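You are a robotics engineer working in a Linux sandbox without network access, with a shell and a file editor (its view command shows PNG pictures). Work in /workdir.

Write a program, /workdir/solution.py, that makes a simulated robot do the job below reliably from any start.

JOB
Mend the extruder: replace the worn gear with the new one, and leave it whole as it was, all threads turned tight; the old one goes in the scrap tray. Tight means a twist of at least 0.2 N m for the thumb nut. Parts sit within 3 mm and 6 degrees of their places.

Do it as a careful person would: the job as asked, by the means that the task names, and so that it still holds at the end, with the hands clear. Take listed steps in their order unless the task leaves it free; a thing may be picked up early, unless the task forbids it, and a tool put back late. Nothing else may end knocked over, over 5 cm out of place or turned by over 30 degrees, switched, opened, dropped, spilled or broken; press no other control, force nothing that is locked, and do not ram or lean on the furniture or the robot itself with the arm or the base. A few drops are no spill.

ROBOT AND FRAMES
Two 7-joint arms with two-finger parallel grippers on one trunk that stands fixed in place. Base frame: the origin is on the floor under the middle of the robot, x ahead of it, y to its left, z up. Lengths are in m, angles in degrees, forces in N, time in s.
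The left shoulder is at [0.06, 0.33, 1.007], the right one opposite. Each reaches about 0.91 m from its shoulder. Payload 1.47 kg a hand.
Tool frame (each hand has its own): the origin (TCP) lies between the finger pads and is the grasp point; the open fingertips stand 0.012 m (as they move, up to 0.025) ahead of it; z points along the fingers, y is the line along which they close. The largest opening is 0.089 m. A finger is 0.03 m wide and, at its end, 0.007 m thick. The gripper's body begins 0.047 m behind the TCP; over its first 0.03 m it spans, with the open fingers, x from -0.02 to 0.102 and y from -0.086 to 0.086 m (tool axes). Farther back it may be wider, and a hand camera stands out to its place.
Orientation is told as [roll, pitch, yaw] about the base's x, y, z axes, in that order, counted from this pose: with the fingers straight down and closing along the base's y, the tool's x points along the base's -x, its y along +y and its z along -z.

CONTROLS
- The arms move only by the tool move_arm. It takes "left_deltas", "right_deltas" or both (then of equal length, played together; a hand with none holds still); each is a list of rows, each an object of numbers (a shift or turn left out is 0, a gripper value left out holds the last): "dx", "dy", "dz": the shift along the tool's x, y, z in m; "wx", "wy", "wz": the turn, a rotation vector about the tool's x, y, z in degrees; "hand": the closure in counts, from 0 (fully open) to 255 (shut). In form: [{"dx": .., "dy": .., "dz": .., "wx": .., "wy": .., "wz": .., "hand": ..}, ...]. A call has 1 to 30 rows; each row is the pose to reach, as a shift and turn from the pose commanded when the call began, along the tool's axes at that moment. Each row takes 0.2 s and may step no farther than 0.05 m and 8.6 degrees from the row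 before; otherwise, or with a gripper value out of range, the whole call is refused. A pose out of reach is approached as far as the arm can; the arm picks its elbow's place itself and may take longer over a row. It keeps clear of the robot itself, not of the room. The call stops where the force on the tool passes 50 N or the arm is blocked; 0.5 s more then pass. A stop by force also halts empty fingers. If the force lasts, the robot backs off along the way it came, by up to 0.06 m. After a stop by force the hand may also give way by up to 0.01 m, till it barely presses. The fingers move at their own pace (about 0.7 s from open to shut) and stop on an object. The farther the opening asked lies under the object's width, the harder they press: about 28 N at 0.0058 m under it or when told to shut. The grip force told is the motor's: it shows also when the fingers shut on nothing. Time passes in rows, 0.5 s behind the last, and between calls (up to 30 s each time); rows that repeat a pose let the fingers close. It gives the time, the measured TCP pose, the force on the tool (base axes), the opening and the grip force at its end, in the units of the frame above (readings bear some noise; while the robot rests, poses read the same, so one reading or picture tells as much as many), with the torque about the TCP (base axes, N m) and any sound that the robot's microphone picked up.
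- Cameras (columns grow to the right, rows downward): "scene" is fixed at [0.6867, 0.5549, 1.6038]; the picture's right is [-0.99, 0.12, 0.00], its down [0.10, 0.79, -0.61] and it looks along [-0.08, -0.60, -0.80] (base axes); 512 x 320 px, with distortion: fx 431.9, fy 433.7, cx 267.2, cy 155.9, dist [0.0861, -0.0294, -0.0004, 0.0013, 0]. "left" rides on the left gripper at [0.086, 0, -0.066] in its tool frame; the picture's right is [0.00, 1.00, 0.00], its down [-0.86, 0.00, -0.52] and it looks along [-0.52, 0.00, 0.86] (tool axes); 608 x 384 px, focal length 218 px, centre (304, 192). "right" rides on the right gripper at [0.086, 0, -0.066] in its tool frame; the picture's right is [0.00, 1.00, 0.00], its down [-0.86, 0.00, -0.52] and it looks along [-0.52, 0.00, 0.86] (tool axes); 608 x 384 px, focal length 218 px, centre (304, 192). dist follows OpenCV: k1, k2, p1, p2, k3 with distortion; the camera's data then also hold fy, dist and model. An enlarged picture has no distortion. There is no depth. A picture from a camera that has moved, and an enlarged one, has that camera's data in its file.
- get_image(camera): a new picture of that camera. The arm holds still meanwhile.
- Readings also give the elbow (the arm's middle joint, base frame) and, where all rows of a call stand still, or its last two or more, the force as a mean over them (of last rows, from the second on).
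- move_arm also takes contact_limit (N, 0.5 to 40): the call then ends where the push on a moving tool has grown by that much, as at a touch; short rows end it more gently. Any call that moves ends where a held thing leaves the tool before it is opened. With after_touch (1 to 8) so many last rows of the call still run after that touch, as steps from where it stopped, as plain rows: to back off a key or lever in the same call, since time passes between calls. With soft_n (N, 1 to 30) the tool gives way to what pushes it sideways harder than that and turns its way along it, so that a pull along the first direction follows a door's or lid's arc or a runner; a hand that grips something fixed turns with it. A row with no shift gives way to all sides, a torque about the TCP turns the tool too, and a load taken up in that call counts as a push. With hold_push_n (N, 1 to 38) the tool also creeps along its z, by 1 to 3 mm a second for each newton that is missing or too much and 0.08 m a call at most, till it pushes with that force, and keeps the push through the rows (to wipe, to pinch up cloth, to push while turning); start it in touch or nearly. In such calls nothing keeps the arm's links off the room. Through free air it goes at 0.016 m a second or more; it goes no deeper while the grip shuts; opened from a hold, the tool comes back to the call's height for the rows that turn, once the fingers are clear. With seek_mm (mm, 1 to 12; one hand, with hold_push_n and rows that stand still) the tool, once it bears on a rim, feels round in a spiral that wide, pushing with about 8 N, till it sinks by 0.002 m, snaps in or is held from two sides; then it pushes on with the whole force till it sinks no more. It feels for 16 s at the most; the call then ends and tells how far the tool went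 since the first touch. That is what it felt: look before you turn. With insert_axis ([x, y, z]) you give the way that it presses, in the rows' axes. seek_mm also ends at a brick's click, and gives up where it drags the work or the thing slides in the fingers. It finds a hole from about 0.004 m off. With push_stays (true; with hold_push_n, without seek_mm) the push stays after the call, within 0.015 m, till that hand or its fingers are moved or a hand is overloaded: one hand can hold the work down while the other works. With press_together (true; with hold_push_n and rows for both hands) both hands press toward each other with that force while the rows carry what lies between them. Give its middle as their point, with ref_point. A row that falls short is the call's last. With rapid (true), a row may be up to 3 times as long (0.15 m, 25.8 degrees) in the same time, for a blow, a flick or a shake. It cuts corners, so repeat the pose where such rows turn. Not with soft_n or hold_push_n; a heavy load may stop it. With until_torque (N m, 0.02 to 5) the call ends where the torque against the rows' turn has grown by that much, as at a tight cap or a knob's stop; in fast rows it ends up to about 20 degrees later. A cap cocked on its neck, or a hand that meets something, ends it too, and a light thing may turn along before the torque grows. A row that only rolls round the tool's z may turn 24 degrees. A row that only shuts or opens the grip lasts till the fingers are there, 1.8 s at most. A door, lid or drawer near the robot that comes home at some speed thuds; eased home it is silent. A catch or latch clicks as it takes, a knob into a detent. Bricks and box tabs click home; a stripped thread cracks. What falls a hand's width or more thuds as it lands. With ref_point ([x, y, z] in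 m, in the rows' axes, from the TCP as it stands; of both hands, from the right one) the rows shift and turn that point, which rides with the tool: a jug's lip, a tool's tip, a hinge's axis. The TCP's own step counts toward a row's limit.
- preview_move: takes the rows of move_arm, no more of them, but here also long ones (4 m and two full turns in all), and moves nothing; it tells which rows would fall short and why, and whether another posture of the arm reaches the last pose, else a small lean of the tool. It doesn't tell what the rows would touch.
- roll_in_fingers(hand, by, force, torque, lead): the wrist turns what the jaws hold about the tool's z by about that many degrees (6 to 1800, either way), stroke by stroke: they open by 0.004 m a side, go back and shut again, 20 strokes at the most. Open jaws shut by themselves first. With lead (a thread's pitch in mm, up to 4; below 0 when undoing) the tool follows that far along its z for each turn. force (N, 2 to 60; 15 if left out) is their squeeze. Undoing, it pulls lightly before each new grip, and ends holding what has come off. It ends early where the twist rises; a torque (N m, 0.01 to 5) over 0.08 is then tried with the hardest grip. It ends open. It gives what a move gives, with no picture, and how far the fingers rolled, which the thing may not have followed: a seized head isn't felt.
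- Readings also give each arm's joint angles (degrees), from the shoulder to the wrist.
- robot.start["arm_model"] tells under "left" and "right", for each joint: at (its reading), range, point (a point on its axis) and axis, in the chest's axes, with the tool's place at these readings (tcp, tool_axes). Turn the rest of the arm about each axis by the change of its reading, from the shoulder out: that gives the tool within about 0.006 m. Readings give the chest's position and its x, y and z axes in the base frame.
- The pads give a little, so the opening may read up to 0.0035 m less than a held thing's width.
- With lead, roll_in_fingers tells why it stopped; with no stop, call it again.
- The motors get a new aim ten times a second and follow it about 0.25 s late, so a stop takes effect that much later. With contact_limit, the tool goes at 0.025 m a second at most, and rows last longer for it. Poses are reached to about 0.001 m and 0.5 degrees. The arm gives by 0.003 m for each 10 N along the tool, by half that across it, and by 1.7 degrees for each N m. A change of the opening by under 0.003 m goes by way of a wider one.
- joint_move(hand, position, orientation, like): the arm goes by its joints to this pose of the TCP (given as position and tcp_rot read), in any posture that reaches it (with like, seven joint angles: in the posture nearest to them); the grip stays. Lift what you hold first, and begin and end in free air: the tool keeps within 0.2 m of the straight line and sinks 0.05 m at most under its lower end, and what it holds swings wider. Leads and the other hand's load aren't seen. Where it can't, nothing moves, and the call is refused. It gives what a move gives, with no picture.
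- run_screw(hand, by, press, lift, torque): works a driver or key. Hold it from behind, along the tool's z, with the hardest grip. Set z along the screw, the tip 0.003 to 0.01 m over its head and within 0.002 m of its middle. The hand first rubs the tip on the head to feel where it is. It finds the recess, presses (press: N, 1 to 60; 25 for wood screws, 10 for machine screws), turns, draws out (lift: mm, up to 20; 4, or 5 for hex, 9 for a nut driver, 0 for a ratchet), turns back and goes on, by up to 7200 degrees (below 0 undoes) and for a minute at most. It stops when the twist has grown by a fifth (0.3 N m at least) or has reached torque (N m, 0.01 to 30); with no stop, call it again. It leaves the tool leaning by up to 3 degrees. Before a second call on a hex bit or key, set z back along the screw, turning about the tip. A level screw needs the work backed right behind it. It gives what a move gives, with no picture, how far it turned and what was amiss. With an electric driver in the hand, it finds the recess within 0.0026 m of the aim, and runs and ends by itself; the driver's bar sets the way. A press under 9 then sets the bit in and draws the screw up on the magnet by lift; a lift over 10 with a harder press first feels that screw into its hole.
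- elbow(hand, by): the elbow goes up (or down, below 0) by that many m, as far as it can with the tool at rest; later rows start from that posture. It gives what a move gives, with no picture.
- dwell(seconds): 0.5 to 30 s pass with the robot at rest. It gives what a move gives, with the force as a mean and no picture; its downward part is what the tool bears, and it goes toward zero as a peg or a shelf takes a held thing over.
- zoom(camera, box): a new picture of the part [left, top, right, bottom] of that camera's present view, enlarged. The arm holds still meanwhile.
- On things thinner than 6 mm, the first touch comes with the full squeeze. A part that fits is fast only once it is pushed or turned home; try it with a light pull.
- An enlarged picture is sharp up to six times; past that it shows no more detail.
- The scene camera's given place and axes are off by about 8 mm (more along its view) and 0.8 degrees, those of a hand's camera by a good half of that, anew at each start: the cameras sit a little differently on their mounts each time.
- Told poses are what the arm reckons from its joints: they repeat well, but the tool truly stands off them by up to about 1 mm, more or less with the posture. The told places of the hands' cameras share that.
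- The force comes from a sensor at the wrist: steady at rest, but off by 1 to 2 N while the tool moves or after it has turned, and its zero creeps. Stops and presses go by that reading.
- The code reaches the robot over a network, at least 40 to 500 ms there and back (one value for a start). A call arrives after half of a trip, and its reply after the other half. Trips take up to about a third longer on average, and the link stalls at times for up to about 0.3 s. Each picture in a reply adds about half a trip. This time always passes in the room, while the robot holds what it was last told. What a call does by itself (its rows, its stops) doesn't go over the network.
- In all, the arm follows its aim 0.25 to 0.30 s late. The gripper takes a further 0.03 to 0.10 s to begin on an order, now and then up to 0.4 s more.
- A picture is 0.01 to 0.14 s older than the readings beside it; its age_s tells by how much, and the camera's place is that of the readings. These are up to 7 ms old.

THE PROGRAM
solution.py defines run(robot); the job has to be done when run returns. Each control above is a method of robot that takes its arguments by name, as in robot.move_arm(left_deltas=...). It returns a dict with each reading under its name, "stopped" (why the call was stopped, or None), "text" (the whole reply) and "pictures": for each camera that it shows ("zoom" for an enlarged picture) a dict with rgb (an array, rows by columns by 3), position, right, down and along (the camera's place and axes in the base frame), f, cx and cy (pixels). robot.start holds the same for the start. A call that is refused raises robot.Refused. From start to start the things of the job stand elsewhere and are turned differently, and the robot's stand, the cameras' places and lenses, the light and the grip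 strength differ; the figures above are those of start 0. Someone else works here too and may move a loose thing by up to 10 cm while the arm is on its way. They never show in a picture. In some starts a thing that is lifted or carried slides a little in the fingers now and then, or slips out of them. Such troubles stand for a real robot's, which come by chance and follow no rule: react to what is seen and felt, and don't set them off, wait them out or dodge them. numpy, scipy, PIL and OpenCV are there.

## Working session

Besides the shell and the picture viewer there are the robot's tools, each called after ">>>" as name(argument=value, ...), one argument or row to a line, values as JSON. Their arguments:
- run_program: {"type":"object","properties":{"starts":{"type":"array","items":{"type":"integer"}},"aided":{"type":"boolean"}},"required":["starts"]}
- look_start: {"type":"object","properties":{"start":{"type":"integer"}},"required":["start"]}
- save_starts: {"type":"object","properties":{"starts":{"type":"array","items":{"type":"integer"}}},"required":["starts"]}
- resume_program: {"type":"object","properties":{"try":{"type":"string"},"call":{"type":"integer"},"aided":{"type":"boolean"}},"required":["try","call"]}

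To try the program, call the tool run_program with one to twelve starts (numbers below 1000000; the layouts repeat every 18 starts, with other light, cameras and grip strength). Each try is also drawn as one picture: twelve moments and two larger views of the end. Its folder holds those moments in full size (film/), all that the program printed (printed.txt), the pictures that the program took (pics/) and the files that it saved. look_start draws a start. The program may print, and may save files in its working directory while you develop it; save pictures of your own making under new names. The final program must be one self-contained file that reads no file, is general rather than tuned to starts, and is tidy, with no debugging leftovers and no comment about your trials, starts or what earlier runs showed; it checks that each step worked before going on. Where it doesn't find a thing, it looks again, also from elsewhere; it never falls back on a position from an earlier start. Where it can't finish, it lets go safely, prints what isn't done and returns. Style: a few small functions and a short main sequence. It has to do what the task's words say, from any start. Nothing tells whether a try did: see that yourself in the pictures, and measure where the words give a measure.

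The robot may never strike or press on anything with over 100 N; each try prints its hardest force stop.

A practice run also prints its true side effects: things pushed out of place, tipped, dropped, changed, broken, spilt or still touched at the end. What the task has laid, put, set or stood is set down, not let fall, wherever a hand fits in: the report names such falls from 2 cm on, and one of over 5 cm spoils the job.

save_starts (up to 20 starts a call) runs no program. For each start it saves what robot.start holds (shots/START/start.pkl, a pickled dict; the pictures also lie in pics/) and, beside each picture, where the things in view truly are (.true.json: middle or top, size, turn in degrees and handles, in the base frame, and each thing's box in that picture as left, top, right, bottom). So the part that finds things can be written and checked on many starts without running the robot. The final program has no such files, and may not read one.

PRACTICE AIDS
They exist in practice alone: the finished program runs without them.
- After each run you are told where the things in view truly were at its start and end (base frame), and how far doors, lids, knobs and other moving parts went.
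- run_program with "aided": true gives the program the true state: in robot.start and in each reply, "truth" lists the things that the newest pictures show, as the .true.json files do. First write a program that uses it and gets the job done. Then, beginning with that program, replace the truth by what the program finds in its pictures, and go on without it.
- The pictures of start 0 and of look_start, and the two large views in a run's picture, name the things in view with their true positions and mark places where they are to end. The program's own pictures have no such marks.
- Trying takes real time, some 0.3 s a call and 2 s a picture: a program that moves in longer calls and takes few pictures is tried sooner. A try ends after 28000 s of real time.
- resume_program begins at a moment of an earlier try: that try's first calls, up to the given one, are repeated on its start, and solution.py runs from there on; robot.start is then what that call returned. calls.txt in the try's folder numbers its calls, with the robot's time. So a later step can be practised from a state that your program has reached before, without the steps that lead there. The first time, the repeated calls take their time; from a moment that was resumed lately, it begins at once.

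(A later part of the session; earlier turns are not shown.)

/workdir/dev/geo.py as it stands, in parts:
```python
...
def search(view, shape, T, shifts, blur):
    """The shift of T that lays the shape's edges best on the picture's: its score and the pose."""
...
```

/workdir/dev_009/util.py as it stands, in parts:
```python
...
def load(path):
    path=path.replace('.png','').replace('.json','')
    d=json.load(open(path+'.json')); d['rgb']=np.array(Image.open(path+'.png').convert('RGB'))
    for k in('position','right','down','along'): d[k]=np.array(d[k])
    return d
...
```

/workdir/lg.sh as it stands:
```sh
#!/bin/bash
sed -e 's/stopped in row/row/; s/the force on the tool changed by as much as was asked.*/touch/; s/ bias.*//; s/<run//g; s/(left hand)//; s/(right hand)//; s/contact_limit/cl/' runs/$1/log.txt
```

```bash
cd /workdir; ls runs | tail -30; ./lg.sh 010_start10 | cut -c1-200 | awk 'NR>=60' | head -190
```

```text
006_start5
007_start1
008_start0
008_start1
008_start2
008_start5
009_start10
009_start11
009_start12
009_start13
009_start14
009_start15
009_start3
009_start4
009_start6
009_start7
009_start8
009_start9
010_start0
010_start1
010_start10
010_start12
010_start13
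010_start14
010_start16
010_start17
010_start2
010_start4
010_start5
010_start9
  #62 t98 _dropping_play<regrip_nut<undo_nut n1 h  p[456.7  94.9 863.1] r[-0.2, -0.3, 14.8] F[-0.1, -0.1, 0.1] Mz-0.01 gap39.1
  #63 t100 _dropping_play<grip<close_on<regri n2 h255  p[456.7  95.7 863. ] r[-0.2, -0.3, 14.8] F[-0.1, -0.2, 0.0] Mz-0.02 gap24.0
  #64 t103 _dropping_play<roll<turn_nut<undo_ n14 h  p[456.2  94.7 863.7] r[-0.1, 0.0, -75.2] F[-3.3, -0.9, 0.5] Mz-0.01 gap24.0
  #65 t105 _dropping_play<on_thread<undo_nut< n7 h {'cl': 3} p[456.2  94.7 863.7] r[-0.1, 0.0, -75.1] F[-1.1, -0.4, -0.3] Mz0.03 gap24.0 STOP row 7 : touch
  #66 t106 _dropping_play<on_thread<undo_nut n1 h  p[456.2  94.7 863.7] r[0.0, 0.0, -75.7] F[-1.0, -2.7, -0.6] Mz0.02 gap24.0
  #67 t107 _dropping_play<grip<regrip_nut<und n2 h142  p[456.9  96.  863.7] r[0.5, 0.0, -75.7] F[0.1, 0.2, 0.2] Mz-0.01 gap39.1
  #68 t111 _dropping_play<roll<regrip_nut<und n14 h  p[457.4  95.7 863.6] r[-0.1, -0.4, 14.0] F[0.1, 0.0, 0.0] Mz0.0 gap39.1
FIT #69 nut sight<regrip_nut<undo_nut share 1.00 at [457.1  95.1 841.9] yaw -8.3 lean 0.0 moved [-0.  -0.1  0.2] intool [ 0.9  0.1 21.2] true ([0.455, 0.095, 0.842], -8.0, 0) cpu 0.5
  #70 t112 _dropping_play<regrip_nut<undo_nut n1 h  p[457.1  95.5 863.8] r[-0.1, -0.4, 14.0] F[0.1, 0.1, -0.2] Mz0.0 gap39.1
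  #71 t114 _dropping_play<grip<close_on<regri n2 h255  p[457.   95.6 863.8] r[-0.1, -0.4, 14.0] F[0.1, 0.4, 0.1] Mz0.0 gap24.0
  #72 t117 _dropping_play<roll<turn_nut<undo_ n14 h  p[456.3  95.1 864.6] r[0.1, -0.3, -76.1] F[-0.1, -2.3, 0.2] Mz0.0 gap24.0
  #73 t119 _dropping_play<on_thread<undo_nut< n7 h {'cl': 3} p[456.6  95.6 867.3] r[0.1, -0.2, -76.1] F[0.0, 0.1, -0.4] Mz0.0 gap24.0
  #74 t121 _dropping_play<feel<lower<lift n4 h {'cl': 5} p[456.7  95.6 877.6] r[0.1, -0.2, -76.1] F[0.1, -0.2, -0.6] Mz0.0 gap24.0
FIT #75 nut sight_held<lift<lift<undo_nut share 0.97 at [457.2  96.8 855.5] yaw -97.9 lean 0.5 moved [ 0.1  1.8 -0.5] intool [ 0.8  0.  21.1] true ([0.456, 0.096, 0.856], -98.0, 0) cpu 1.0
  #76 t123 _dropping_play<travel<set_down<lay n1 h  p[456.5  95.6 890.7] r[0.1, -0.2, -76.1] F[0.0, -0.2, -0.3] Mz0.01 gap24.0
  #77 t125 _dropping_play<travel<set_down<lay n7 h  p[319.1  84.2 889.7] r[0.3, -0.4, -88.5] F[-0.1, 0.1, -0.3] Mz0.0 gap24.0
  #78 t129 _dropping_play<feel<travel<set_dow n20 h {'cl': 8} p[319.6  84.4 793.1] r[0.3, -0.4, -88.4] F[0.1, 0.0, -0.4] Mz0.0 gap24.0
FIT #80 nut sight_held<set_down<lay_aside<take_off_nut share 0.98 at [320.7  85.4 771.3] yaw -110.1 lean 0.4 moved [-0.1 -0.  -0.3] intool [ 0.8 -0.  21.1] true ([0.319, 0.085, 0.771], -111.0, 0) cpu 
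  #81 t133 _dropping_play<feel<set_down<lay_a n6 h {'cl': 3} p[319.4  83.2 776.3] r[0.3, -0.4, -88.4] F[0.0, 0.2, -0.5] Mz0.0 gap24.0
  #82 t134 _dropping_play<feel<lower<set_down n5 h {'cl': 3} p[319.2  83.1 768.6] r[0.3, -0.4, -88.4] F[0.0, -0.1, 0.6] Mz-0.01 gap24.0 STOP row 5 : touch
  #83 t135 _dropping_play<grip<let_go<set_dow n2 h142  p[319.2  83.1 768.5] r[0.3, -0.4, -88.4] F[0.0, -0.1, 0.3] Mz0.0 gap39.1
  #84 t137 _dropping_play<rise<let_go n3 h  p[319.3  83.5 798.4] r[0.3, -0.4, -88.4] F[-0.2, -0.2, -0.1] Mz-0.01 gap39.1
FIT #85 nut sight<set_down<lay_aside share 0.94 at [320.3  84.5 746.9] yaw -110.9 lean 0.2 moved [0.  0.3 0.3] intool [ 1.  -0.2 50.8] true ([0.318, 0.084, 0.747], -111.0, 0) cpu 0.4
TEST flipping thumb nut
  #86 t139 _dropping_play<travel<hover<approa n3 h  p[319.3  83.9 891. ] r[0.4, -0.5, -88.4] F[0.1, -0.1, 0.2] Mz-0.01 gap39.1
  #87 t140 _dropping_play<travel<hover<approa n5 h142  p[318.1  94.7 889.5] r[0.0, -29.8, -81.0] F[-0.3, 0.0, 0.4] Mz0.02 gap39.1
  #88 t145 _dropping_play<feel<travel<hover n17 h {'cl': 8} p[318.1  95.2 809.2] r[0.0, -30.2, -81.0] F[0.0, 0.2, -0.3] Mz0.0 gap39.1
FIT #89 nut sight<hover<approach share 0.47 at [319.7  84.5 751.3] yaw 69.3 lean 0.2 moved [-0.5 -0.   4.4] intool [19.3 -0.7 54.7] true ([0.318, 0.084, 0.747], -111.0, 0) cpu 0.7
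FIT #89 nut sight<hover<approach share 0.89 at [319.7  84.5 746.3] yaw -109.8 lean 179.7 moved [-0.5  0.  -0.6] intool [21.9 -0.7 59. ] true ([0.318, 0.084, 0.747], -111.0, 0) cpu 0.5
  #90 t149 _dropping_play<feel<approach<take n7 h {'cl': 5} p[317.3  94.  788.8] r[0.0, -30.2, -80.0] F[0.0, 0.1, 0.2] Mz0.0 gap39.1
  #91 t151 _dropping_play<feel<approach<take n7 h {'cl': 5} p[317.5  93.9 768.9] r[0.0, -30.2, -80.0] F[0.0, 0.0, -0.2] Mz0.0 gap39.1
  #92 t152 _dropping_play<grip<close_on<take< n2 h255  p[317.4  93.9 769. ] r[0.0, -30.2, -80.0] F[0.1, -0.1, 0.0] Mz-0.02 gap25.2
  #93 t153 _dropping_play<feel<lower<lift n4 h {'cl': 5} p[317.2  94.1 779.1] r[0.0, -30.2, -80.0] F[0.1, 0.3, -0.7] Mz-0.01 gap25.2
FIT #94 nut sight_held<lift<lift<take share 0.92 at [319.7  84.  755.8] yaw -113.6 lean 179.8 moved [ 0.3 -0.7 -0.6] intool [ 2.2 -0.1 24.7] true ([0.318, 0.084, 0.757], -110.0, 0) cpu 1.1
  #95 t157 _dropping_play<travel<set_down<lay n6 h  p[316.8  94.  890.7] r[0.1, -30.2, -80.1] F[-0.1, 0.2, -0.6] Mz0.0 gap25.2
  #96 t163 _dropping_play<travel<set_down<lay n24 h  p[310.3  86.8 890.3] r[0.3, 36.2, 160.7] F[0.4, -0.7, -0.3] Mz0.04 gap25.2
  #97 t164 _dropping_play<travel<set_down<lay n5 h  p[308.7  85.6 890.4] r[0.4, 49.8, 135.7] F[0.3, -0.7, -0.4] Mz0.03 gap25.2
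  #98 t169 _dropping_play<feel<travel<set_dow n20 h {'cl': 8} p[308.8  85.4 792.8] r[-0.1, 50.0, 135.3] F[-0.1, 0.1, -0.2] Mz0.0 gap25.2
FIT #100 nut sight_held<set_down<lay_aside<<lambda> share 0.89 at [324.1  71.1 778.8] yaw 58.2 lean 99.3 moved [-0.   0.1  0.5] intool [ 2.5 -0.1 24.3] true ([0.322, 0.071, 0.779], 62.0, 80) cpu 1.5
  #101 t173 _dropping_play<feel<set_down<lay_a n6 h {'cl': 3} p[308.7  86.4 775. ] r[-0.2, 50.0, 135.2] F[0.0, 0.1, -0.5] Mz0.0 gap25.2
  #102 t174 _dropping_play<feel<lower<set_down n5 h {'cl': 3} p[308.3  86.1 767.7] r[-0.1, 50.0, 135.3] F[0.0, -0.2, 0.7] Mz-0.01 gap25.2 STOP row 5 : touch
  #103 t176 _dropping_play<grip<let_go<set_dow n2 h142  p[308.3  86.1 767.7] r[-0.1, 50.0, 135.3] F[0.1, -0.2, 0.0] Mz0.01 gap39.1
  #104 t177 _dropping_play<rise<let_go n3 h  p[308.3  85.8 797.6] r[-0.2, 49.9, 135.3] F[0.1, -0.1, -0.2] Mz0.0 gap38.9
FIT #105 nut sight<set_down<lay_aside share 0.17 at [322.3  73.9 754.5] yaw 69.5 lean 3.1 moved [-1.3  2.1  0.8] intool [-21.5  -0.6  40.5] true ([0.32, 0.073, 0.752], 45.0, 90) cpu 0.7
FIT #105 nut sight<set_down<lay_aside share 0.26 at [319.8  75.9 741.6] yaw -128.9 lean 179.6 moved [ -3.8   4.1 -12.1] intool [-33.4  -0.2  46.4] true ([0.32, 0.073, 0.752], 45.0, 90) cpu 0.4
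FIT #105 nut sight<set_down<lay_aside share 0.82 at [322.8  72.4 748.4] yaw 46.7 lean 86.5 moved [-0.9  0.6 -5.3] intool [-25.3   0.1  45.5] true ([0.32, 0.073, 0.752], 45.0, 90) cpu 2.7
FIT #105 nut sight<set_down<lay_aside share 0.17 at [323.3  76.7 745.9] yaw 72.8 lean 47.3 moved [-0.3  4.8 -7.8] intool [-28.8  -3.3  45.1] true ([0.32, 0.073, 0.752], 45.0, 90) cpu 3.0
TROUBLE the thumb nut is not where it should be newg([0.532,0.074,0.75],-103.0,0) gear([0.438,0.07,0.826],-90.0,0) thumb([0.32,0.073,0.752],45.0,90) worn([0.438,0.07,0.81],-90.0,0) extru([0.438,0.071,
Mishap: the thumb nut is not where it should be.
  #106 t186 _dropping_play<grip<back_off<attem n2 h109  p[308.4  85.7 797.6] r[-0.1, 50.0, 135.3] F[-0.1, -0.2, -0.2] Mz0.03 gap50.9
  #107 t188 _dropping_play<feel<lower<back_off n7 h {'cl': 10} p[308.5  85.9 827.5] r[-0.1, 50.0, 135.3] F[-0.1, -0.1, 0.1] Mz0.02 gap50.9
  #108 t189 _dropping_play<travel<overviews<fi n5 h  p[309.1  86.7 990.1] r[-0.3, 50.1, 135.1] F[0.1, 0.0, 0.1] Mz0.0 gap50.9
  #109 t192 _dropping_play<travel<overviews<fi n12 h0  p[438.4  71.  990.6] r[0.1, 0.4, 95.7] F[-0.1, 1.1, -0.2] Mz0.02 gap88.8
FIT #111 nut find<hover<approach share 0.34 at [317.9  75.3 740.9] yaw 0.4 lean 1.9 moved [-5.1  3.1 -8.9] intool [-18.2 120.8 248.6] true ([0.32, 0.073, 0.752], 45.0, 90) cpu 0.4
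FIT #111 nut find<hover<approach share 0.47 at [319.7  73.7 739.4] yaw 169.0 lean 178.8 moved [ -3.3   1.5 -10.3] intool [-16.4 119.1 250.1] true ([0.32, 0.073, 0.752], 45.0, 90) cpu 0.2
FIT #111 nut find<hover<approach share 0.66 at [319.2  75.4 750.4] yaw 45.8 lean 90.8 moved [-3.8  3.2  0.7] intool [-18.  119.4 239.1] true ([0.32, 0.073, 0.752], 45.0, 90) cpu 1.8
FIT #111 nut find<hover<approach share 0.48 at [320.   73.9 746.2] yaw 4.4 lean 46.5 moved [-3.   1.7 -3.5] intool [-16.5 118.7 243.3] true ([0.32, 0.073, 0.752], 45.0, 90) cpu 1.7
TEST found thumb nut [319.2  75.4 750.4] tilt 91 ([0.32, 0.073, 0.752], 45.0, 90)
  #112 t199 _dropping_play<travel<hover<approa n5 h142  p[319.9  73.8 890.7] r[0.2, 0.1, 134.9] F[-0.1, 1.2, 0.0] Mz0.01 gap39.1
  #113 t203 _dropping_play<feel<travel<hover n17 h {'cl': 8} p[320.4  73.3 809.6] r[0.2, 0.0, 134.7] F[0.3, -0.2, 0.0] Mz0.01 gap39.1
FIT #114 nut sight<hover<approach share 0.26 at [316.8  78.9 746.2] yaw 33.1 lean 5.7 moved [-2.4  3.6 -4.2] intool [-7.7 -1.1 62.5] true ([0.32, 0.073, 0.752], 45.0, 90) cpu 0.6
FIT #114 nut sight<hover<approach share 0.27 at [321.8  73.8 748.5] yaw -120.0 lean 175.2 moved [ 2.6 -1.5 -1.9] intool [-0.6 -1.  60.3] true ([0.32, 0.073, 0.752], 45.0, 90) cpu 0.4
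FIT #114 nut sight<hover<approach share 0.73 at [319.1  76.2 751.3] yaw 45.1 lean 90.6 moved [-0.1  0.8  0.9] intool [-4.2 -0.7 57.4] true ([0.32, 0.073, 0.752], 45.0, 90) cpu 3.0
FIT #114 nut sight<hover<approach share 0.24 at [322.   73.1 751.2] yaw 55.4 lean 44.9 moved [ 2.8 -2.2  0.8] intool [ 0.  -0.6 57.5] true ([0.32, 0.073, 0.752], 45.0, 90) cpu 2.8
  #115 t212 _dropping_play<feel<approach<take n7 h {'cl': 5} p[319.5  74.8 790.2] r[0.2, 0.0, 135.1] F[0.2, 0.0, 0.2] Mz0.0 gap39.1
  #116 t214 _dropping_play<feel<approach<take n7 h {'cl': 5} p[319.2  75.  770.2] r[0.2, 0.0, 135.1] F[0.1, 0.2, 0.0] Mz0.0 gap39.1
  #117 t215 _dropping_play<grip<close_on<take< n2 h255  p[319.2  75.1 770.4] r[0.2, 0.0, 135.1] F[-0.3, 0.1, 0.1] Mz0.0 gap24.0
  #118 t217 _dropping_play<feel<lower<lift n4 h {'cl': 5} p[319.2  74.1 780.7] r[0.2, 0.0, 135.1] F[-0.2, 0.0, -0.7] Mz0.0 gap24.0
FIT #119 nut sight_held<lift<lift<take share 0.73 at [318.8  75.5 761.8] yaw 45.0 lean 90.9 moved [-0.2  0.4  0.1] intool [-2.5 -0.1 18.1] true ([0.32, 0.072, 0.762], 45.0, 90) cpu 1.1
  #120 t221 _dropping_play<travel<set_down<lay n6 h  p[319.4  74.6 891.1] r[0.2, 0.0, 135.1] F[0.1, 0.1, -0.9] Mz-0.01 gap24.0
  #121 t222 _dropping_play<travel<set_down<lay n5 h  p[308.3  -9.  890.7] r[0.2, -0.7, 126.4] F[0.0, 0.1, -0.8] Mz-0.01 gap24.0
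  #122 t227 _dropping_play<feel<travel<set_dow n19 h {'cl': 8} p[308.3  -9.4 796.4] r[0.3, -0.7, 126.4] F[-0.1, 0.1, -0.1] Mz0.01 gap24.0
FIT #124 nut sight_held<set_down<lay_aside<<lambda> share 0.72 at [307.6  -7.5 777.4] yaw 36.2 lean 90.4 moved [-0.1 -0.  -0. ] intool [-2.6 -0.1 18.2] true ([0.309, -0.012, 0.778], 38.0, 89) cpu 1.1
  #125 t230 _dropping_play<feel<set_down<lay_a n6 h {'cl': 3} p[308.2 -10.3 779.9] r[0.3, -0.7, 126.4] F[-0.1, 0.2, -0.3] Mz0.0 gap24.0
  #126 t232 _dropping_play<feel<lower<set_down n5 h {'cl': 3} p[308.3 -10.4 770.4] r[0.2, -0.7, 126.4] F[0.3, 0.0, 0.6] Mz0.0 gap24.0 STOP row 5 : touch
  #127 t233 _dropping_play<grip<let_go<set_dow n2 h142  p[308.3 -10.3 770.4] r[0.2, -0.7, 126.4] F[-0.2, 0.0, 0.1] Mz0.0 gap39.1
  #128 t234 _dropping_play<rise<let_go n3 h  p[308.6 -10.1 800.3] r[0.2, -1.0, 126.4] F[0.0, -0.1, -0.1] Mz-0.01 gap39.1
FIT #129 nut sight<set_down<lay_aside share 0.28 at [306.1  -6.9 748.7] yaw 25.3 lean 4.3 moved [-1.5  1.5 -2.7] intool [-4.2  0.4 50.7] true ([0.309, -0.012, 0.752], 36.0, 90) cpu 0.5
FIT #129 nut sight<set_down<lay_aside share 0.29 at [309.2 -11.3 748.8] yaw -155.2 lean 178.2 moved [ 1.6 -2.9 -2.6] intool [ 1.2  0.5 50.5] true ([0.309, -0.012, 0.752], 36.0, 90) cpu 0.4
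FIT #129 nut sight<set_down<lay_aside share 0.69 at [307.5  -8.7 751.2] yaw 36.5 lean 90.6 moved [-0.1 -0.3 -0.1] intool [-1.9  0.4 48.1] true ([0.309, -0.012, 0.752], 36.0, 90) cpu 2.6
FIT #129 nut sight<set_down<lay_aside share 0.27 at [309.4 -11.5 750.4] yaw 31.5 lean 48.7 moved [ 1.8 -3.1 -1. ] intool [ 1.5  0.5 48.9] true ([0.309, -0.012, 0.752], 36.0, 90) cpu 3.3
  #130 t243 _dropping_play<travel<hover<approa n3 h  p[308.5 -10.9 891.4] r[0.2, -0.9, 126.4] F[-0.4, -0.3, -0.1] Mz-0.01 gap39.1
  #131 t245 _dropping_play<travel<hover<approa n7 h142  p[296.2   5.6 891.3] r[0.0, 49.7, 126.6] F[0.0, -1.7, 0.7] Mz0.08 gap39.1
  #132 t249 _dropping_play<feel<travel<hover n17 h {'cl': 8} p[296.5   5.8 805.9] r[0.1, 49.9, 126.6] F[-0.3, 0.1, 0.2] Mz0.02 gap39.1
FIT #133 nut sight<hover<approach share 0.17 at [314.5 -12.  735.8] yaw 47.0 lean 0.3 moved [  6.9  -3.3 -15.4] intool [-37.8  -3.2  63.5] true ([0.309, -0.012, 0.752], 36.0, 90) cpu 0.5
FIT #133 nut sight<hover<approach share 0.18 at [308.   -9.3 745.4] yaw -153.7 lean 178.2 moved [ 0.5 -0.6 -5.9] intool [-34.3   0.4  52.7] true ([0.309, -0.012, 0.752], 36.0, 90) cpu 0.3
FIT #133 nut sight<hover<approach share 0.73 at [311.5 -13.8 747.6] yaw 36.0 lean 84.9 moved [ 3.9 -5.1 -3.6] intool [-29.    0.3  55.6] true ([0.309, -0.012, 0.752], 36.0, 90) cpu 2.2
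FIT #133 nut sight<hover<approach share 0.18 at [306.9 -10.9 760.3] yaw 30.2 lean 44.3 moved [-0.6 -2.2  9.1] intool [-22.5   2.3  43.6] true ([0.309, -0.012, 0.752], 36.0, 90) cpu 3.0
TROUBLE the thumb nut is not where it should be newg([0.532,0.074,0.75],-103.0,0) gear([0.438,0.07,0.826],-90.0,0) thumb([0.309,-0.012,0.752],36.0,90) worn([0.438,0.07,0.81],-90.0,0) extru([0.438,0.07
Mishap: the thumb nut is not where it should be.
  #134 t257 _dropping_play<grip<back_off<attem n2 h108  p[296.5   5.9 806. ] r[0.1, 49.9, 126.6] F[-0.1, -0.1, 0.2] Mz0.02 gap51.1
  #135 t259 _dropping_play<feel<lower<back_off n7 h {'cl': 10} p[296.3   6.1 836.1] r[0.1, 49.8, 126.6] F[0.0, 0.1, -0.2] Mz-0.01 gap51.1
  #136 t260 _dropping_play<travel<overviews<fi n4 h  p[296.7   5.9 990.8] r[0.2, 50.0, 126.7] F[-0.1, -0.1, -0.3] Mz0.01 gap51.1
  #137 t263 _dropping_play<travel<overviews<fi n9 h0  p[438.9  69.  990.3] r[-0.1, -0.2, 145.4] F[-0.2, 1.2, -0.9] Mz0.0 gap88.8
FIT #139 nut find<hover<approach share 0.30 at [296.7  -9.5 715.6] yaw -1.1 lean 1.1 moved [-21.9  -2.1 -34.2] intool [-73.  146.9 273.8] true ([0.309, -0.012, 0.752], 36.0, 90) cpu 0.3
FIT #139 nut find<hover<approach share 0.34 at [298.  -15.1 715.3] yaw -179.7 lean 178.8 moved [-20.7  -7.7 -34.4] intool [-68.8 150.8 274.1] true ([0.309, -0.012, 0.752], 36.0, 90) cpu 0.2
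FIT #139 nut find<hover<approach share 0.38 at [295.2 -12.6 716.7] yaw 72.7 lean 89.0 moved [-23.4  -5.2 -33. ] intool [-72.4 150.3 272.6] true ([0.309, -0.012, 0.752], 36.0, 90) cpu 1.2
FIT #139 nut find<hover<approach share 0.32 at [295.5 -12.6 715.6] yaw 3.4 lean 48.0 moved [-23.1  -5.2 -34.1] intool [-72.2 150.1 273.7] true ([0.309, -0.012, 0.752], 36.0, 90) cpu 1.3
FIT #140 nut find<hover<approach share 0.27 at [456.2  86.1 828.4] yaw -100.4 lean 1.2 moved [ 0.  -8.1 -8.4] intool [  3.9 -22.8 161.5] true ([0.309, -0.012, 0.752], 36.0, 90) cpu 0.5
FIT #140 nut find<hover<approach share 0.34 at [456.2  86.1 823.4] yaw 79.3 lean 179.0 moved [  0.   -8.1 -13.4] intool [  4.  -22.7 166.5] true ([0.309, -0.012, 0.752], 36.0, 90) cpu 0.3
FIT #140 nut find<hover<approach share 0.33 at [469.7  72.2 861.3] yaw -91.1 lean 89.9 moved [ 13.5 -22.   24.6] intool [ 22.9 -19.1 128.5] true ([0.309, -0.012, 0.752], 36.0, 90) cpu 1.8
FIT #140 nut find<hover<approach share 0.18 at [435.2 107.6 790.5] yaw -103.7 lean 42.3 moved [-21.   13.4 -46.2] intool [-25.6 -28.4 199.4] true ([0.309, -0.012, 0.752], 36.0, 90) cpu 1.8
  #141 t273 _dropping_play<travel<overviews<fi n7 h0  p[437.8  71.1 989.6] r[-0.1, -0.1, -177.7] F[-0.2, 1.2, -0.6] Mz0.0 gap88.8 !left hand out of reach, approached as far as the arm can: row 6 (row 
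TROUBLE the hand did not get there (out of reach) newg([0.532,0.074,0.75],-103.0,0) gear([0.438,0.07,0.826],-90.0,0) thumb([0.309,-0.012,0.752],36.0,90) worn([0.438,0.07,0.81],-90.0,0) extru([0.438,0.
Mishap: the hand did not get there (out of reach).
  #142 t274 _dropping_play<grip<back_off<attem n2 h0  p[437.7  71.  989.6] r[-0.1, -0.1, -177.8] F[0.0, 1.3, -0.5] Mz0.01 gap88.8
  #143 t275 _dropping_play<feel<lower<back_off n6 h {'cl': 10} p[437.   72.5 994.8] r[0.2, 0.5, -177.8] F[0.2, 0.1, -0.3] Mz-0.01 gap88.8 !left hand out of reach, approached as far as the arm can: row
  #144 t276 _dropping_play<travel<overviews<fi n2 h0  p[436.7  73.2 993.7] r[0.2, 0.5, -177.3] F[0.2, 0.0, -0.3] Mz0.0 gap88.8 !left hand out of reach, approached as far as the arm can: row 1 (row 1: 
TROUBLE the hand did not get there (out of reach) newg([0.532,0.074,0.75],-103.0,0) gear([0.438,0.07,0.826],-90.0,0) thumb([0.309,-0.012,0.752],36.0,90) worn([0.438,0.07,0.81],-90.0,0) extru([0.438,0.
Mishap: the hand did not get there (out of reach).
TEST righting thumb nut ([0.309, -0.012, 0.752], 36.0, 90)
  #145 t276 _dropping_play<travel<overviews<fi n2 h0  p[436.4  74.1 992.8] r[0.2, 0.5, -176.8] F[0.1, 0.0, -0.1] Mz0.0 gap88.8 !left hand out of reach, approached as far as the arm can: row 1 (row 1: 
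TROUBLE the hand did not get there (out of reach) newg([0.532,0.074,0.75],-103.0,0) gear([0.438,0.07,0.826],-90.0,0) thumb([0.309,-0.012,0.752],36.0,90) worn([0.438,0.07,0.81],-90.0,0) extru([0.438,0.
Mishap: the hand did not get there (out of reach).
  #146 t278 _dropping_play<grip<back_off<attem n2 h0  p[436.4  74.2 992.7] r[0.2, 0.5, -176.8] F[-0.1, 0.1, -0.2] Mz0.0 gap88.8
  #147 t279 _dropping_play<feel<lower<back_off n7 h {'cl': 10} p[ 435.6   75.4 1000.9] r[0.7, 0.6, -176.8] F[-0.1, 0.0, 0.2] Mz-0.01 gap88.8 !left hand out of reach, approached as far as the arm can: 
  #148 t280 _dropping_play<travel<overviews<fi n2 h0  p[435.2  76.2 998.5] r[0.5, 1.1, -176.3] F[0.2, 0.0, -0.1] Mz0.0 gap88.8 !left hand out of reach, approached as far as the arm can: row 1 (row 1: 
TROUBLE the hand did not get there (out of reach) newg([0.532,0.074,0.75],-103.0,0) gear([0.438,0.07,0.826],-90.0,0) thumb([0.309,-0.012,0.752],36.0,90) worn([0.438,0.07,0.81],-90.0,0) extru([0.438,0.
Mishap: the hand did not get there (out of reach).
  #149 t281 _dropping_play<grip<back_off<attem n2 h0  p[435.3  76.3 998.6] r[0.5, 1.1, -176.3] F[0.1, -0.1, 0.0] Mz0.0 gap88.8
  #150 t282 _dropping_play<feel<lower<back_off n7 h {'cl': 10} p[ 434.7   78.4 1006.7] r[1.0, 1.2, -176.3] F[0.0, 0.0, -0.3] Mz0.0 gap88.8 !left hand out of reach, approached as far as the arm can: ro
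  #151 t283 _dropping_play<travel<overviews<fi n2 h0  p[ 434.6   78.3 1004.4] r[1.0, 1.2, -175.8] F[0.0, -0.2, 0.0] Mz-0.01 gap88.8 !left hand out of reach, approached as far as the arm can: row 1 (ro
TROUBLE the hand did not get there (out of reach) newg([0.532,0.074,0.75],-103.0,0) gear([0.438,0.07,0.826],-90.0,0) thumb([0.309,-0.012,0.752],36.0,90) worn([0.438,0.07,0.81],-90.0,0) extru([0.438,0.
Mishap: the hand did not get there (out of reach).
  #152 t284 _dropping_play<grip<back_off<attem n2 h0  p[ 434.7   78.3 1004.5] r[1.0, 1.2, -175.8] F[0.0, -0.2, -0.1] Mz0.0 gap88.8
  #153 t285 _dropping_play<feel<lower<back_off n7 h {'cl': 10} p[ 433.6   80.4 1011.6] r[0.9, 1.7, -176.3] F[0.1, 0.0, 0.1] Mz0.0 gap88.8 !left hand out of reach, approached as far as the arm can: row
  #154 t286 _dropping_play<travel<overviews<fi n2 h0  p[ 433.4   80.3 1009.5] r[1.4, 1.8, -175.8] F[0.0, 0.0, 0.0] Mz0.0 gap88.8 !left hand out of reach, approached as far as the arm can: row 1 (row 1
TROUBLE the hand did not get there (out of reach) newg([0.532,0.074,0.75],-103.0,0) gear([0.438,0.07,0.826],-90.0,0) thumb([0.309,-0.012,0.752],36.0,90) worn([0.438,0.07,0.81],-90.0,0) extru([0.438,0.
Mishap: the hand did not get there (out of reach).
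TEST righted thumb nut ([0.309, -0.012, 0.752], 36.0, 90)
TEST flipping new gear
  #155 t288 _dropping_play<travel<hover<approa n13 h163  p[ 433.7   81.7 1007.4] r[1.4, 1.7, -175.2] F[-0.1, -0.1, 0.1] Mz0.0 gap31.7 !left hand out of reach, approached as far as the arm can: row 1 (
TROUBLE the hand did not get there (out of reach) newg([0.532,0.074,0.75],-103.0,0) gear([0.438,0.07,0.826],-90.0,0) thumb([0.309,-0.012,0.752],36.0,90) worn([0.438,0.07,0.81],-90.0,0) extru([0.438,0.
Mishap: the hand did not get there (out of reach).
  #156 t289 _dropping_play<grip<back_off<attem n2 h130  p[ 433.7   81.7 1007.4] r[1.4, 1.7, -175.2] F[-0.1, 0.0, -0.1] Mz0.0 gap43.7
  #157 t290 _dropping_play<feel<lower<back_off n7 h {'cl': 10} p[ 433.    83.2 1015.2] r[1.4, 1.7, -175.2] F[0.1, 0.0, 0.2] Mz0.0 gap43.7 !left hand out of reach, approached as far as the arm can: row
  #158 t292 _dropping_play<travel<hover<approa n13 h163  p[ 433.8   84.7 1013. ] r[1.9, 1.8, -174.8] F[-0.2, 0.1, 0.1] Mz0.0 gap31.7 !left hand out of reach, approached as far as the arm can: row 1 (r
TROUBLE the hand did not get there (out of reach) newg([0.532,0.074,0.75],-103.0,0) gear([0.438,0.07,0.826],-90.0,0) thumb([0.309,-0.012,0.752],36.0,90) worn([0.438,0.07,0.81],-90.0,0) extru([0.438,0.
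Mishap: the hand did not get there (out of reach).
  #159 t293 _dropping_play<grip<back_off<attem n2 h130  p[ 433.8   84.7 1013. ] r[1.9, 1.8, -174.8] F[-0.1, 0.1, -0.2] Mz0.01 gap43.7
  #160 t295 _dropping_play<feel<lower<back_off n7 h {'cl': 10} p[ 433.4   85.9 1020.5] r[1.9, 1.8, -175.3] F[0.0, 0.0, -0.1] Mz-0.01 gap43.7 !left hand out of reach, approached as far as the arm can: 
  #161 t296 _dropping_play<travel<hover<approa n13 h163  p[ 433.    86.7 1018.3] r[1.9, 1.8, -174.8] F[0.2, 0.3, 0.0] Mz-0.01 gap31.7 !left hand out of reach, approached as far as the arm can: row 1 (
TROUBLE the hand did not get there (out of reach) newg([0.532,0.074,0.75],-103.0,0) gear([0.438,0.07,0.826],-90.0,0) thumb([0.309,-0.012,0.752],36.0,90) worn([0.438,0.07,0.81],-90.0,0) extru([0.438,0.
Mishap: the hand did not get there (out of reach).
  #162 t298 _dropping_play<grip<back_off<attem n2 h130  p[ 433.9   87.  1018.4] r[1.9, 1.8, -174.8] F[0.1, 0.2, 0.2] Mz0.0 gap43.7
  #163 t299 _dropping_play<feel<lower<back_off n7 h {'cl': 10} p[ 432.9   88.2 1025.7] r[2.3, 2.5, -175.2] F[0.0, 0.0, -0.2] Mz0.01 gap43.7 !left hand out of reach, approached as far as the arm can: r
  #164 t300 _dropping_play<travel<hover<approa n13 h163  p[ 433.3   89.3 1023.8] r[2.4, 2.0, -174.7] F[0.1, -0.1, -0.2] Mz0.0 gap31.7 !left hand out of reach, approached as far as the arm can: row 1 (
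TROUBLE the hand did not get there (out of reach) newg([0.532,0.074,0.75],-103.0,0) gear([0.438,0.07,0.826],-90.0,0) thumb([0.309,-0.012,0.752],36.0,90) worn([0.438,0.07,0.81],-90.0,0) extru([0.438,0.
Mishap: the hand did not get there (out of reach).
TEST righting new gear ([0.532, 0.074, 0.75], -103.0, 0)
  #165 t302 _dropping_play<travel<overviews<fi n2 h0  p[ 433.5   89.5 1020.3] r[2.4, 2.0, -174.1] F[0.2, -0.2, 0.1] Mz0.0 gap88.3 !left hand out of reach, approached as far as the arm can: row 1 (row 
TROUBLE the hand did not get there (out of reach) newg([0.532,0.074,0.75],-103.0,0) gear([0.438,0.07,0.826],-90.0,0) thumb([0.309,-0.012,0.752],36.0,90) worn([0.438,0.07,0.81],-90.0,0) extru([0.438,0.
Mishap: the hand did not get there (out of reach).
  #166 t303 _dropping_play<grip<back_off<attem n2 h0  p[ 433.5   89.5 1020.3] r[2.4, 2.0, -174.1] F[0.1, -0.2, 0.0] Mz0.0 gap88.3
  #167 t304 _dropping_play<feel<lower<back_off n7 h {'cl': 10} p[ 432.4   90.6 1027.5] r[2.8, 2.5, -174.1] F[0.1, -0.1, -0.2] Mz0.0 gap88.3 !left hand out of reach, approached as far as the arm can: r
  #168 t305 _dropping_play<travel<overviews<fi n2 h0  p[ 432.6   90.6 1024.3] r[2.8, 2.5, -174.1] F[0.0, 0.0, 0.2] Mz0.01 gap88.3 !left hand out of reach, approached as far as the arm can: row 1 (row 
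TROUBLE the hand did not get there (out of reach) newg([0.532,0.074,0.75],-103.0,0) gear([0.438,0.07,0.826],-90.0,0) thumb([0.309,-0.012,0.752],36.0,90) worn([0.438,0.07,0.81],-90.0,0) extru([0.438,0.
Mishap: the hand did not get there (out of reach).
  #169 t306 _dropping_play<grip<back_off<attem n2 h0  p[ 432.7   90.7 1024.5] r[2.8, 2.5, -174.1] F[0.0, 0.2, 0.0] Mz0.01 gap88.3
  #170 t307 _dropping_play<feel<lower<back_off n7 h {'cl': 10} p[ 432.1   92.6 1031.4] r[2.8, 2.6, -174.1] F[-0.1, -0.2, -0.2] Mz-0.01 gap88.3 !left hand out of reach, approached as far as the arm can
  #171 t308 _dropping_play<travel<overviews<fi n2 h0  p[ 432.1   92.3 1028.1] r[2.8, 2.5, -174.1] F[0.1, -0.1, 0.2] Mz0.0 gap88.3 !left hand out of reach, approached as far as the arm can: row 1 (row 
TROUBLE the hand did not get there (out of reach) newg([0.532,0.074,0.75],-103.0,0) gear([0.438,0.07,0.826],-90.0,0) thumb([0.309,-0.012,0.752],36.0,90) worn([0.438,0.07,0.81],-90.0,0) extru([0.438,0.
Mishap: the hand did not get there (out of reach).
  #172 t309 _dropping_play<grip<back_off<attem n2 h0  p[ 432.2   92.4 1028.3] r[2.8, 2.5, -174.1] F[0.1, 0.0, 0.1] Mz-0.01 gap88.3
  #173 t310 _dropping_play<feel<lower<back_off n7 h {'cl': 10} p[ 430.8   93.4 1035.2] r[3.2, 3.1, -174.1] F[0.0, 0.1, -0.3] Mz0.0 gap88.3 !left hand out of reach, approached as far as the arm can: ro
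  #174 t311 _dropping_play<travel<overviews<fi n2 h0  p[ 430.8   93.2 1031.9] r[3.1, 3.1, -173.6] F[0.0, -0.1, 0.0] Mz0.01 gap88.3 !left hand out of reach, approached as far as the arm can: row 1 (row
TROUBLE the hand did not get there (out of reach) newg([0.532,0.074,0.75],-103.0,0) gear([0.438,0.07,0.826],-90.0,0) thumb([0.309,-0.012,0.752],36.0,90) worn([0.438,0.07,0.81],-90.0,0) extru([0.438,0.
Mishap: the hand did not get there (out of reach).
TEST righted new gear ([0.532, 0.074, 0.75], -103.0, 0)
  #175 t312 _dropping_play<travel<hover<approa n11 h65  p[ 430.5   93.9 1029. ] r[3.2, 3.1, -172.9] F[0.0, 0.0, -0.1] Mz0.01 gap66.5 !left hand out of reach, approached as far as the arm can: row 1 (r
TROUBLE the hand did not get there (out of reach) newg([0.532,0.074,0.75],-103.0,0) gear([0.438,0.07,0.826],-90.0,0) thumb([0.309,-0.012,0.752],36.0,90) worn([0.438,0.07,0.81],-90.0,0) extru([0.438,0.
Mishap: the hand did not get there (out of reach).
  #176 t314 _dropping_play<grip<back_off<attem n2 h30  p[ 430.5   93.9 1029.1] r[3.2, 3.1, -172.9] F[-0.1, 0.0, -0.1] Mz0.0 gap78.5
  #177 t315 _dropping_play<feel<lower<back_off n7 h {'cl': 10} p[ 429.6   95.9 1036.3] r[3.1, 3.6, -172.9] F[0.0, -0.1, 0.0] Mz-0.01 gap78.5 !left hand out of reach, approached as far as the arm can: 
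  #178 t316 _dropping_play<travel<hover<approa n11 h65  p[ 429.6   96.  1033.9] r[3.5, 3.7, -172.4] F[0.1, -0.1, 0.0] Mz0.0 gap66.5 !left hand out of reach, approached as far as the arm can: row 1 (ro
TROUBLE the hand did not get there (out of reach) newg([0.532,0.074,0.75],-103.0,0) gear([0.438,0.07,0.826],-90.0,0) thumb([0.309,-0.012,0.752],36.0,90) worn([0.438,0.07,0.81],-90.0,0) extru([0.438,0.
Mishap: the hand did not get there (out of reach).
  #179 t318 _dropping_play<grip<back_off<attem n2 h30  p[ 429.6   96.  1033.9] r[3.6, 3.7, -172.4] F[0.0, 0.1, 0.0] Mz0.0 gap78.5
  #180 t319 _dropping_play<feel<lower<back_off n7 h {'cl': 10} p[ 428.6   97.9 1040.6] r[3.6, 3.7, -172.4] F[0.1, 0.0, -0.2] Mz-0.01 gap78.5 !left hand out of reach, approached as far as the arm can: 
  #181 t320 _dropping_play<travel<hover<approa n11 h65  p[ 428.1   98.7 1038.4] r[3.5, 4.2, -171.9] F[-0.1, -0.1, -0.2] Mz0.0 gap66.5 !left hand out of reach, approached as far as the arm can: row 1 (
TROUBLE the hand did not get there (out of reach) newg([0.532,0.074,0.75],-103.0,0) gear([0.438,0.07,0.826],-90.0,0) thumb([0.309,-0.012,0.752],36.0,90) worn([0.438,0.07,0.81],-90.0,0) extru([0.438,0.
Mishap: the hand did not get there (out of reach).
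  #182 t322 _dropping_play<grip<back_off<attem n2 h30  p[ 428.1   98.7 1038.4] r[3.5, 4.2, -171.9] F[-0.1, 0.0, -0.1] Mz0.0 gap78.5
  #183 t323 _dropping_play<feel<lower<back_off n7 h {'cl': 10} p[ 428.   100.3 1045. ] r[4.0, 4.3, -172.2] F[0.1, 0.0, 0.1] Mz0.0 gap78.5 !left hand out of reach, approached as far as the arm can: row
  #184 t324 _dropping_play<travel<hover<approa n12 h65  p[ 427.9  100.6 1042.9] r[4.0, 4.3, -171.5] F[0.0, -0.2, 0.2] Mz0.01 gap66.5 !left hand out of reach, approached as far as the arm can: row 1 (r
TROUBLE the hand did not get there (out of reach) newg([0.532,0.074,0.75],-103.0,0) gear([0.438,0.07,0.826],-90.0,0) thumb([0.309,-0.012,0.752],36.0,90) worn([0.438,0.07,0.81],-90.0,0) extru([0.438,0.
Mishap: the hand did not get there (out of reach).
  #185 t325 _dropping_play<grip<back_off<attem n2 h30  p[ 427.9  100.6 1042.9] r[4.0, 4.3, -171.5] F[0.2, 0.0, 0.4] Mz0.0 gap78.5
  #186 t326 _dropping_play<feel<lower<back_off n7 h {'cl': 10} p[ 427.1  101.7 1047.4] r[4.0, 4.3, -171.6] F[-0.1, 0.2, -0.2] Mz-0.01 gap78.5 !left hand out of reach, approached as far as the arm can:
  #187 t327 _dropping_play<travel<hover<approa n11 h65  p[ 427.   102.9 1044.3] r[4.4, 4.9, -171.0] F[-0.2, -0.2, -0.2] Mz0.0 gap66.5 !left hand out of reach, approached as far as the arm can: row 1 (
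```

```bash
cd /workdir; cat > lg.sh <<'EOF'
#!/bin/bash
# usage: lg.sh run [from_call] [to_call]
python3 - "$@" <<'PY'
import re,sys
run=sys.argv[1]; a=int(sys.argv[2]) if len(sys.argv)>2 else 0; b=int(sys.argv[3]) if len(sys.argv)>3 else 10**9
n=0; best=None
def flush():
    global best
    if best: print(best[1])
    best=None
for l in open(f'/workdir/runs/{run}/log.txt'):
    l=l.rstrip('\n'); m=re.match(r'\s*(?:FIT )?#(\d+)',l)
    if m:
        k=int(m.group(1))
        if k!=n: flush()
        n=k
    if not a<=n<=b or l.startswith('Mishap'): continue
    for p,r in ((r'_dropping_play<',''),('stopped in row','row'),(r'the force on the tool changed by as much as was asked.*','touch'),(r' cpu .*',''),('<run',''),(r'\((left|right) hand\)',''),(r"\{'contact_limit': (\d+)\}",r'cl\1'),(r'!(left|right) hand out of reach, approached as far as the arm can:','!OOR'),(r' moved \[[^\]]*\]',''),(r'\s+',' '),(r', ',','),(r'\[ ','['),(r'\b0\.','.'),(r' h ',' ')):
        l=re.sub(p,r,l)
    if l.startswith('FIT'):
        s=float(re.search(r'share (\S+)',l).group(1))
        if not best or s>best[0]: best=(s,l)
    else:
        flush(); print(l[:230])
flush()
PY
EOF
for s in 0 10 2 4 5; do echo == $s; grep -m2 -B3 "out of reach, appr" runs/010_start$s/log.txt | grep -v FIT| cut -c1-400 | sed 's/_dropping_play<//'; done; cat kin.py | head -60
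```

```text
== 0
  #195 t390 grip<back_off<attem n2 h221  p[521.7  47.1 883.8] r[-0.1, 50.2, 143.9] F[0.1, 0.2, -0.1] Mz-0.02 gap11.9
  #196 t393 feel<lower<back_off n7 h {'contact_limit': 10} p[521.5  46.9 913.4] r[-0.1, 50.2, 143.9] F[-0.3, -0.4, 0.3] Mz0.04 gap11.9
  #197 t394 travel<overviews<fi n2 h  p[521.4  46.9 989.2] r[-0.1, 50.4, 143.9] F[0.0, -0.2, 0.4] Mz0.03 gap11.9
  #198 t398 travel<overviews<fi n11 h0  p[606.7  52.7 988.9] r[-0.1, 22.2, 122.8] F[-0.5, 0.3, 0.2] Mz0.01 gap88.8 !left hand out of reach, approached as far as the arm can: row 7 (row 7: the arm is stretched; short by 0.013 m and 5.0 degrees)
TROUBLE the hand did not get there (out of reach) newg([0.71,0.143,0.75],166.0,0) gear([0.678,0.057,0.826],-135.0,0) thumb([0.507,0.039,0.747],77.0,180) worn([0.678,0.058,0.81],-135.0,0) extru([0.678,0.058,0.788],-135.0,0)
Mishap: the hand did not get there (out of reach).
  #199 t399 grip<back_off<attem n2 h0  p[607.2  53.4 988.5] r[-0.1, 22.2, 122.9] F[-0.4, 0.5, -0.2] Mz0.01 gap88.8
  #200 t400 feel<lower<back_off n7 h {'contact_limit': 10} p[ 605.3   53.7 1000.7] r[-0.1, 22.7, 123.0] F[0.3, -0.4, -0.1] Mz0.0 gap88.8 !left hand out of reach, approached as far as the arm can: row 4 (row 4: joint 6 at its end (1 is at the shoulder); short by 0.006 m and 0.0 degrees)
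== 10
  #141 t273 travel<overviews<fi n7 h0  p[437.8  71.1 989.6] r[-0.1, -0.1, -177.7] F[-0.2, 1.2, -0.6] Mz0.0 gap88.8 !left hand out of reach, approached as far as the arm can: row 6 (row 6: joint 6, 7 at its end (1 is at the shoulder); short by 0.001 m and 6.0 degrees
TROUBLE the hand did not get there (out of reach) newg([0.532,0.074,0.75],-103.0,0) gear([0.438,0.07,0.826],-90.0,0) thumb([0.309,-0.012,0.752],36.0,90) worn([0.438,0.07,0.81],-90.0,0) extru([0.438,0.071,0.788],-90.0,0)
Mishap: the hand did not get there (out of reach).
  #142 t274 grip<back_off<attem n2 h0  p[437.7  71.  989.6] r[-0.1, -0.1, -177.8] F[0.0, 1.3, -0.5] Mz0.01 gap88.8
  #143 t275 feel<lower<back_off n6 h {'contact_limit': 10} p[437.   72.5 994.8] r[0.2, 0.5, -177.8] F[0.2, 0.1, -0.3] Mz-0.01 gap88.8 !left hand out of reach, approached as far as the arm can: row 2 (row 2: joint 6, 7 at its end (1 is at the shoulder); short by 0.005 m and 0.0 degrees
== 2
  #343 t695 grip<back_off<attem n2 h130  p[559.2 172.8 804.9] r[0.1, 49.6, 163.4] F[0.1, 0.0, 0.1] Mz0.0 gap43.7
  #344 t697 feel<lower<back_off n7 h {'contact_limit': 10} p[559.5 173.5 833.8] r[0.1, 49.6, 163.4] F[0.0, 0.0, -0.3] Mz0.0 gap43.7
  #345 t700 travel<overviews<fi n4 h  p[560.4 172.9 989.3] r[-0.2, 49.6, 163.4] F[-0.3, -0.5, 0.1] Mz0.04 gap43.7
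  #346 t701 travel<overviews<fi n12 h0  p[561.9 170.9 989.4] r[0.3, 48.8, 164.2] F[-0.1, 0.1, -0.3] Mz-0.01 gap88.9 !left hand out of reach, approached as far as the arm can: row 1 (row 1: the arm can't take that pose from this posture; short by 0.009 m and 5.0 degre
--
Mishap: the hand did not get there (out of reach).
  #347 t702 grip<back_off<attem n2 h0  p[561.9 170.9 989.4] r[0.3, 48.8, 164.2] F[0.2, 0.0, 0.0] Mz-0.02 gap88.9
  #348 t704 feel<lower<back_off n6 h {'contact_limit': 10} p[ 561.8  170.9 1019.1] r[0.1, 48.8, 164.2] F[-0.1, 0.0, 0.1] Mz0.01 gap88.9
  #349 t707 travel<overviews<fi n12 h0  p[ 585.3  108.7 1001. ] r[-0.1, 21.7, -173.9] F[-0.3, -0.7, -0.3] Mz0.03 gap88.9 !left hand out of reach, approached as far as the arm can: row 7 (row 7: joint 1, 6 at its end (1 is at the shoulder); short by 0.004 m and 2.0 degrees
== 4
  #275 t530 grip<back_off<attem n2 h130  p[544.  -18.3 809.8] r[-0.1, -29.9, 43.8] F[0.1, -0.3, 0.6] Mz0.02 gap43.7
  #276 t532 feel<lower<back_off n7 h {'contact_limit': 10} p[544.4 -18.5 840. ] r[-0.1, -29.9, 43.8] F[-0.3, 0.3, -0.5] Mz-0.03 gap43.7
  #277 t534 travel<overviews<fi n4 h  p[545.1 -17.4 991.6] r[0.1, -29.7, 43.7] F[0.4, 0.0, -0.8] Mz0.03 gap43.7
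  #278 t537 travel<overviews<fi n24 h0  p[561.7   4.5 991.2] r[0.0, -21.3, 114.9] F[-0.6, -0.1, -0.3] Mz0.0 gap88.8 !left hand out of reach, approached as far as the arm can: row 11 (row 11: the arm is stretched; short by 0.003 m and 7.0 degrees)
TROUBLE the hand did not get there (out of reach) newg([0.587,0.177,0.75],-71.0,0) gear([0.499,0.156,0.744],-126.0,0) thumb([0.487,0.06,0.747],-146.0,0) worn([0.556,-0.007,0.75],108.0,95) extru([0.607,0.058,0.788],-135.0,0)
Mishap: the hand did not get there (out of reach).
  #279 t538 grip<back_off<attem n2 h0  p[561.5   4.4 991.3] r[0.0, -21.3, 114.8] F[-0.4, 0.5, -0.4] Mz0.02 gap88.8
  #280 t539 feel<lower<back_off n6 h {'contact_limit': 10} p[ 559.8    5.8 1000.2] r[0.0, -20.9, 114.9] F[-0.2, -0.3, 0.0] Mz-0.02 gap88.8 !left hand out of reach, approached as far as the arm can: row 3 (row 3: the arm is stretched; short by 0.006 m and 0.0 degrees)
== 5
  #532 t1262 travel<approach<tak n2 h  p[657.4  57.9 889.1] r[0.2, 50.0, -139.6] F[-0.1, 0.2, -0.1] Mz-0.03 gap31.6
  #533 t1267 travel<approach<tak n24 h  p[656.4  61.7 887.8] r[0.2, 2.6, -63.0] F[0.2, 0.4, 1.7] Mz0.01 gap31.6 !right hand out of reach, approached as far as the arm can: row 17 (row 17: the arm is stretched; short by 0.003 m and 6.0 degrees)
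TROUBLE the hand did not get there (out of reach) newg([0.671,0.066,0.754],93.0,0) gear([0.642,-0.048,0.826],-135.0,0) thumb([0.545,0.029,0.747],158.0,180) worn([0.642,-0.048,0.81],-135.0,0) extru([0.642,-0.048,0.788],-135.0,0)
Mishap: the hand did not get there (out of reach).
  #534 t1268 grip<back_off<attem n2 h130  p[656.3  61.7 887.7] r[0.2, 2.6, -63.0] F[0.2, 0.5, 1.7] Mz0.01 gap43.6
  #535 t1270 feel<lower<back_off n7 h {'contact_limit': 10} p[654.9  60.8 904.9] r[0.4, 2.6, -63.0] F[0.0, -0.1, -0.2] Mz0.0 gap43.6 !right hand out of reach, approached as far as the arm can: row 5 (row 5: the arm is stretched; short by 0.005 m and 0.0 degrees)
import pickle,numpy as np
from scipy.spatial.transform import Rotation as Rot
from scipy.optimize import least_squares
DOWN=np.diag([-1.,1,-1])
def rot(rpy): return Rot.from_euler('xyz',rpy,degrees=True).as_matrix()@DOWN
d=pickle.load(open('shots/0/start.pkl','rb'))
def fk(side,q):
    m=d['arm_model'][side]; R=np.eye(3); t=np.zeros(3); el=None
    for i in range(7):
        Ri=Rot.from_rotvec(np.array(m['axis'][i])*(q[i]-m['at'][i]),degrees=True).as_matrix(); p=np.array(m['point'][i])
        if i==3: el=R@p+t
        t=t+R@(p-Ri@p); R=R@Ri
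    return R@m['tcp']+t+[0,0,1.007], R@np.array(m['tool_axes']).T, el+[0,0,1.007]
def ik(side,p,R,q0):
    def f(q):
        P,Q,_=fk(side,q); return np.r_[(P-p)*1000,Rot.from_matrix(Q@R.T).as_rotvec(degrees=True),q[2]*.1]
    r=least_squares(f,q0); return r.x.round(1),round(r.cost,2),fk(side,r.x)[2].round(3)
if __name__=='__main__':
  for side,sg in (('left',1),('right',-1)):
    for p in ([0.4,0.2,1.05],[0.55,0.0,0.95],[0.706,0.063,0.85],[0.44,0.07,0.85],[0.35,0.07,0.76]):
      for yaw in (0,90,180):
        print(side,p,yaw,*ik(side,np.array(p)*[1,sg,1],rot([0,0,yaw*sg]),[30,30,0,90,0,90,yaw-150]))
```

```bash
cd /workdir; ls runs/010_start10; sed -n '141,143p' runs/010_start10/calls.txt | cut -c1-900; python3 -c "
import pickle
s=pickle.load(open('shots/10/start.pkl','rb'))
print(s['arm_model']['left'])"
```

```text
calls.txt
film
film.png
fits.pkl
log.txt
pics
printed.txt
solution.py
141 272.7 s move_arm
142 273.8 s move_arm
143 274.8 s move_arm
{'at': [50.96, -33.65, -17.28, 122.34, -9.39, 90.01, -143.52], 'range': [[-175.0, 175.0], [-116.0, 118.0], [-175.0, 175.0], [-3.0, 181.0], [-175.0, 175.0], [-95.0, 178.0], [-175.0, 175.0]], 'point': [[0.06, 0.33, 0.0], [0.06, 0.33, 0.0], [-0.0423, 0.4561, 0.2439], [-0.0039, 0.4335, 0.2717], [0.2792, 0.2405, 0.3487], [0.2792, 0.2405, 0.3487], [0.3404, 0.1952, 0.2518]], 'axis': [[0.0, 0.0, -1.0], [0.7767, 0.6299, 0.0], [0.349, -0.4303, -0.8325], [0.5859, 0.7935, -0.1646], [-0.8047, 0.5937, -0.0018], [0.5937, 0.8047, -0.0015], [-0.0003, 0.0022, 1.0]], 'slides': [False, False, False, False, False, False, False], 'tcp': [0.3404, 0.1948, 0.1021], 'tool_axes': [[-1.0, -0.0011, -0.0003], [-0.0011, 1.0, -0.0022], [0.0003, -0.0022, -1.0]]}
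```

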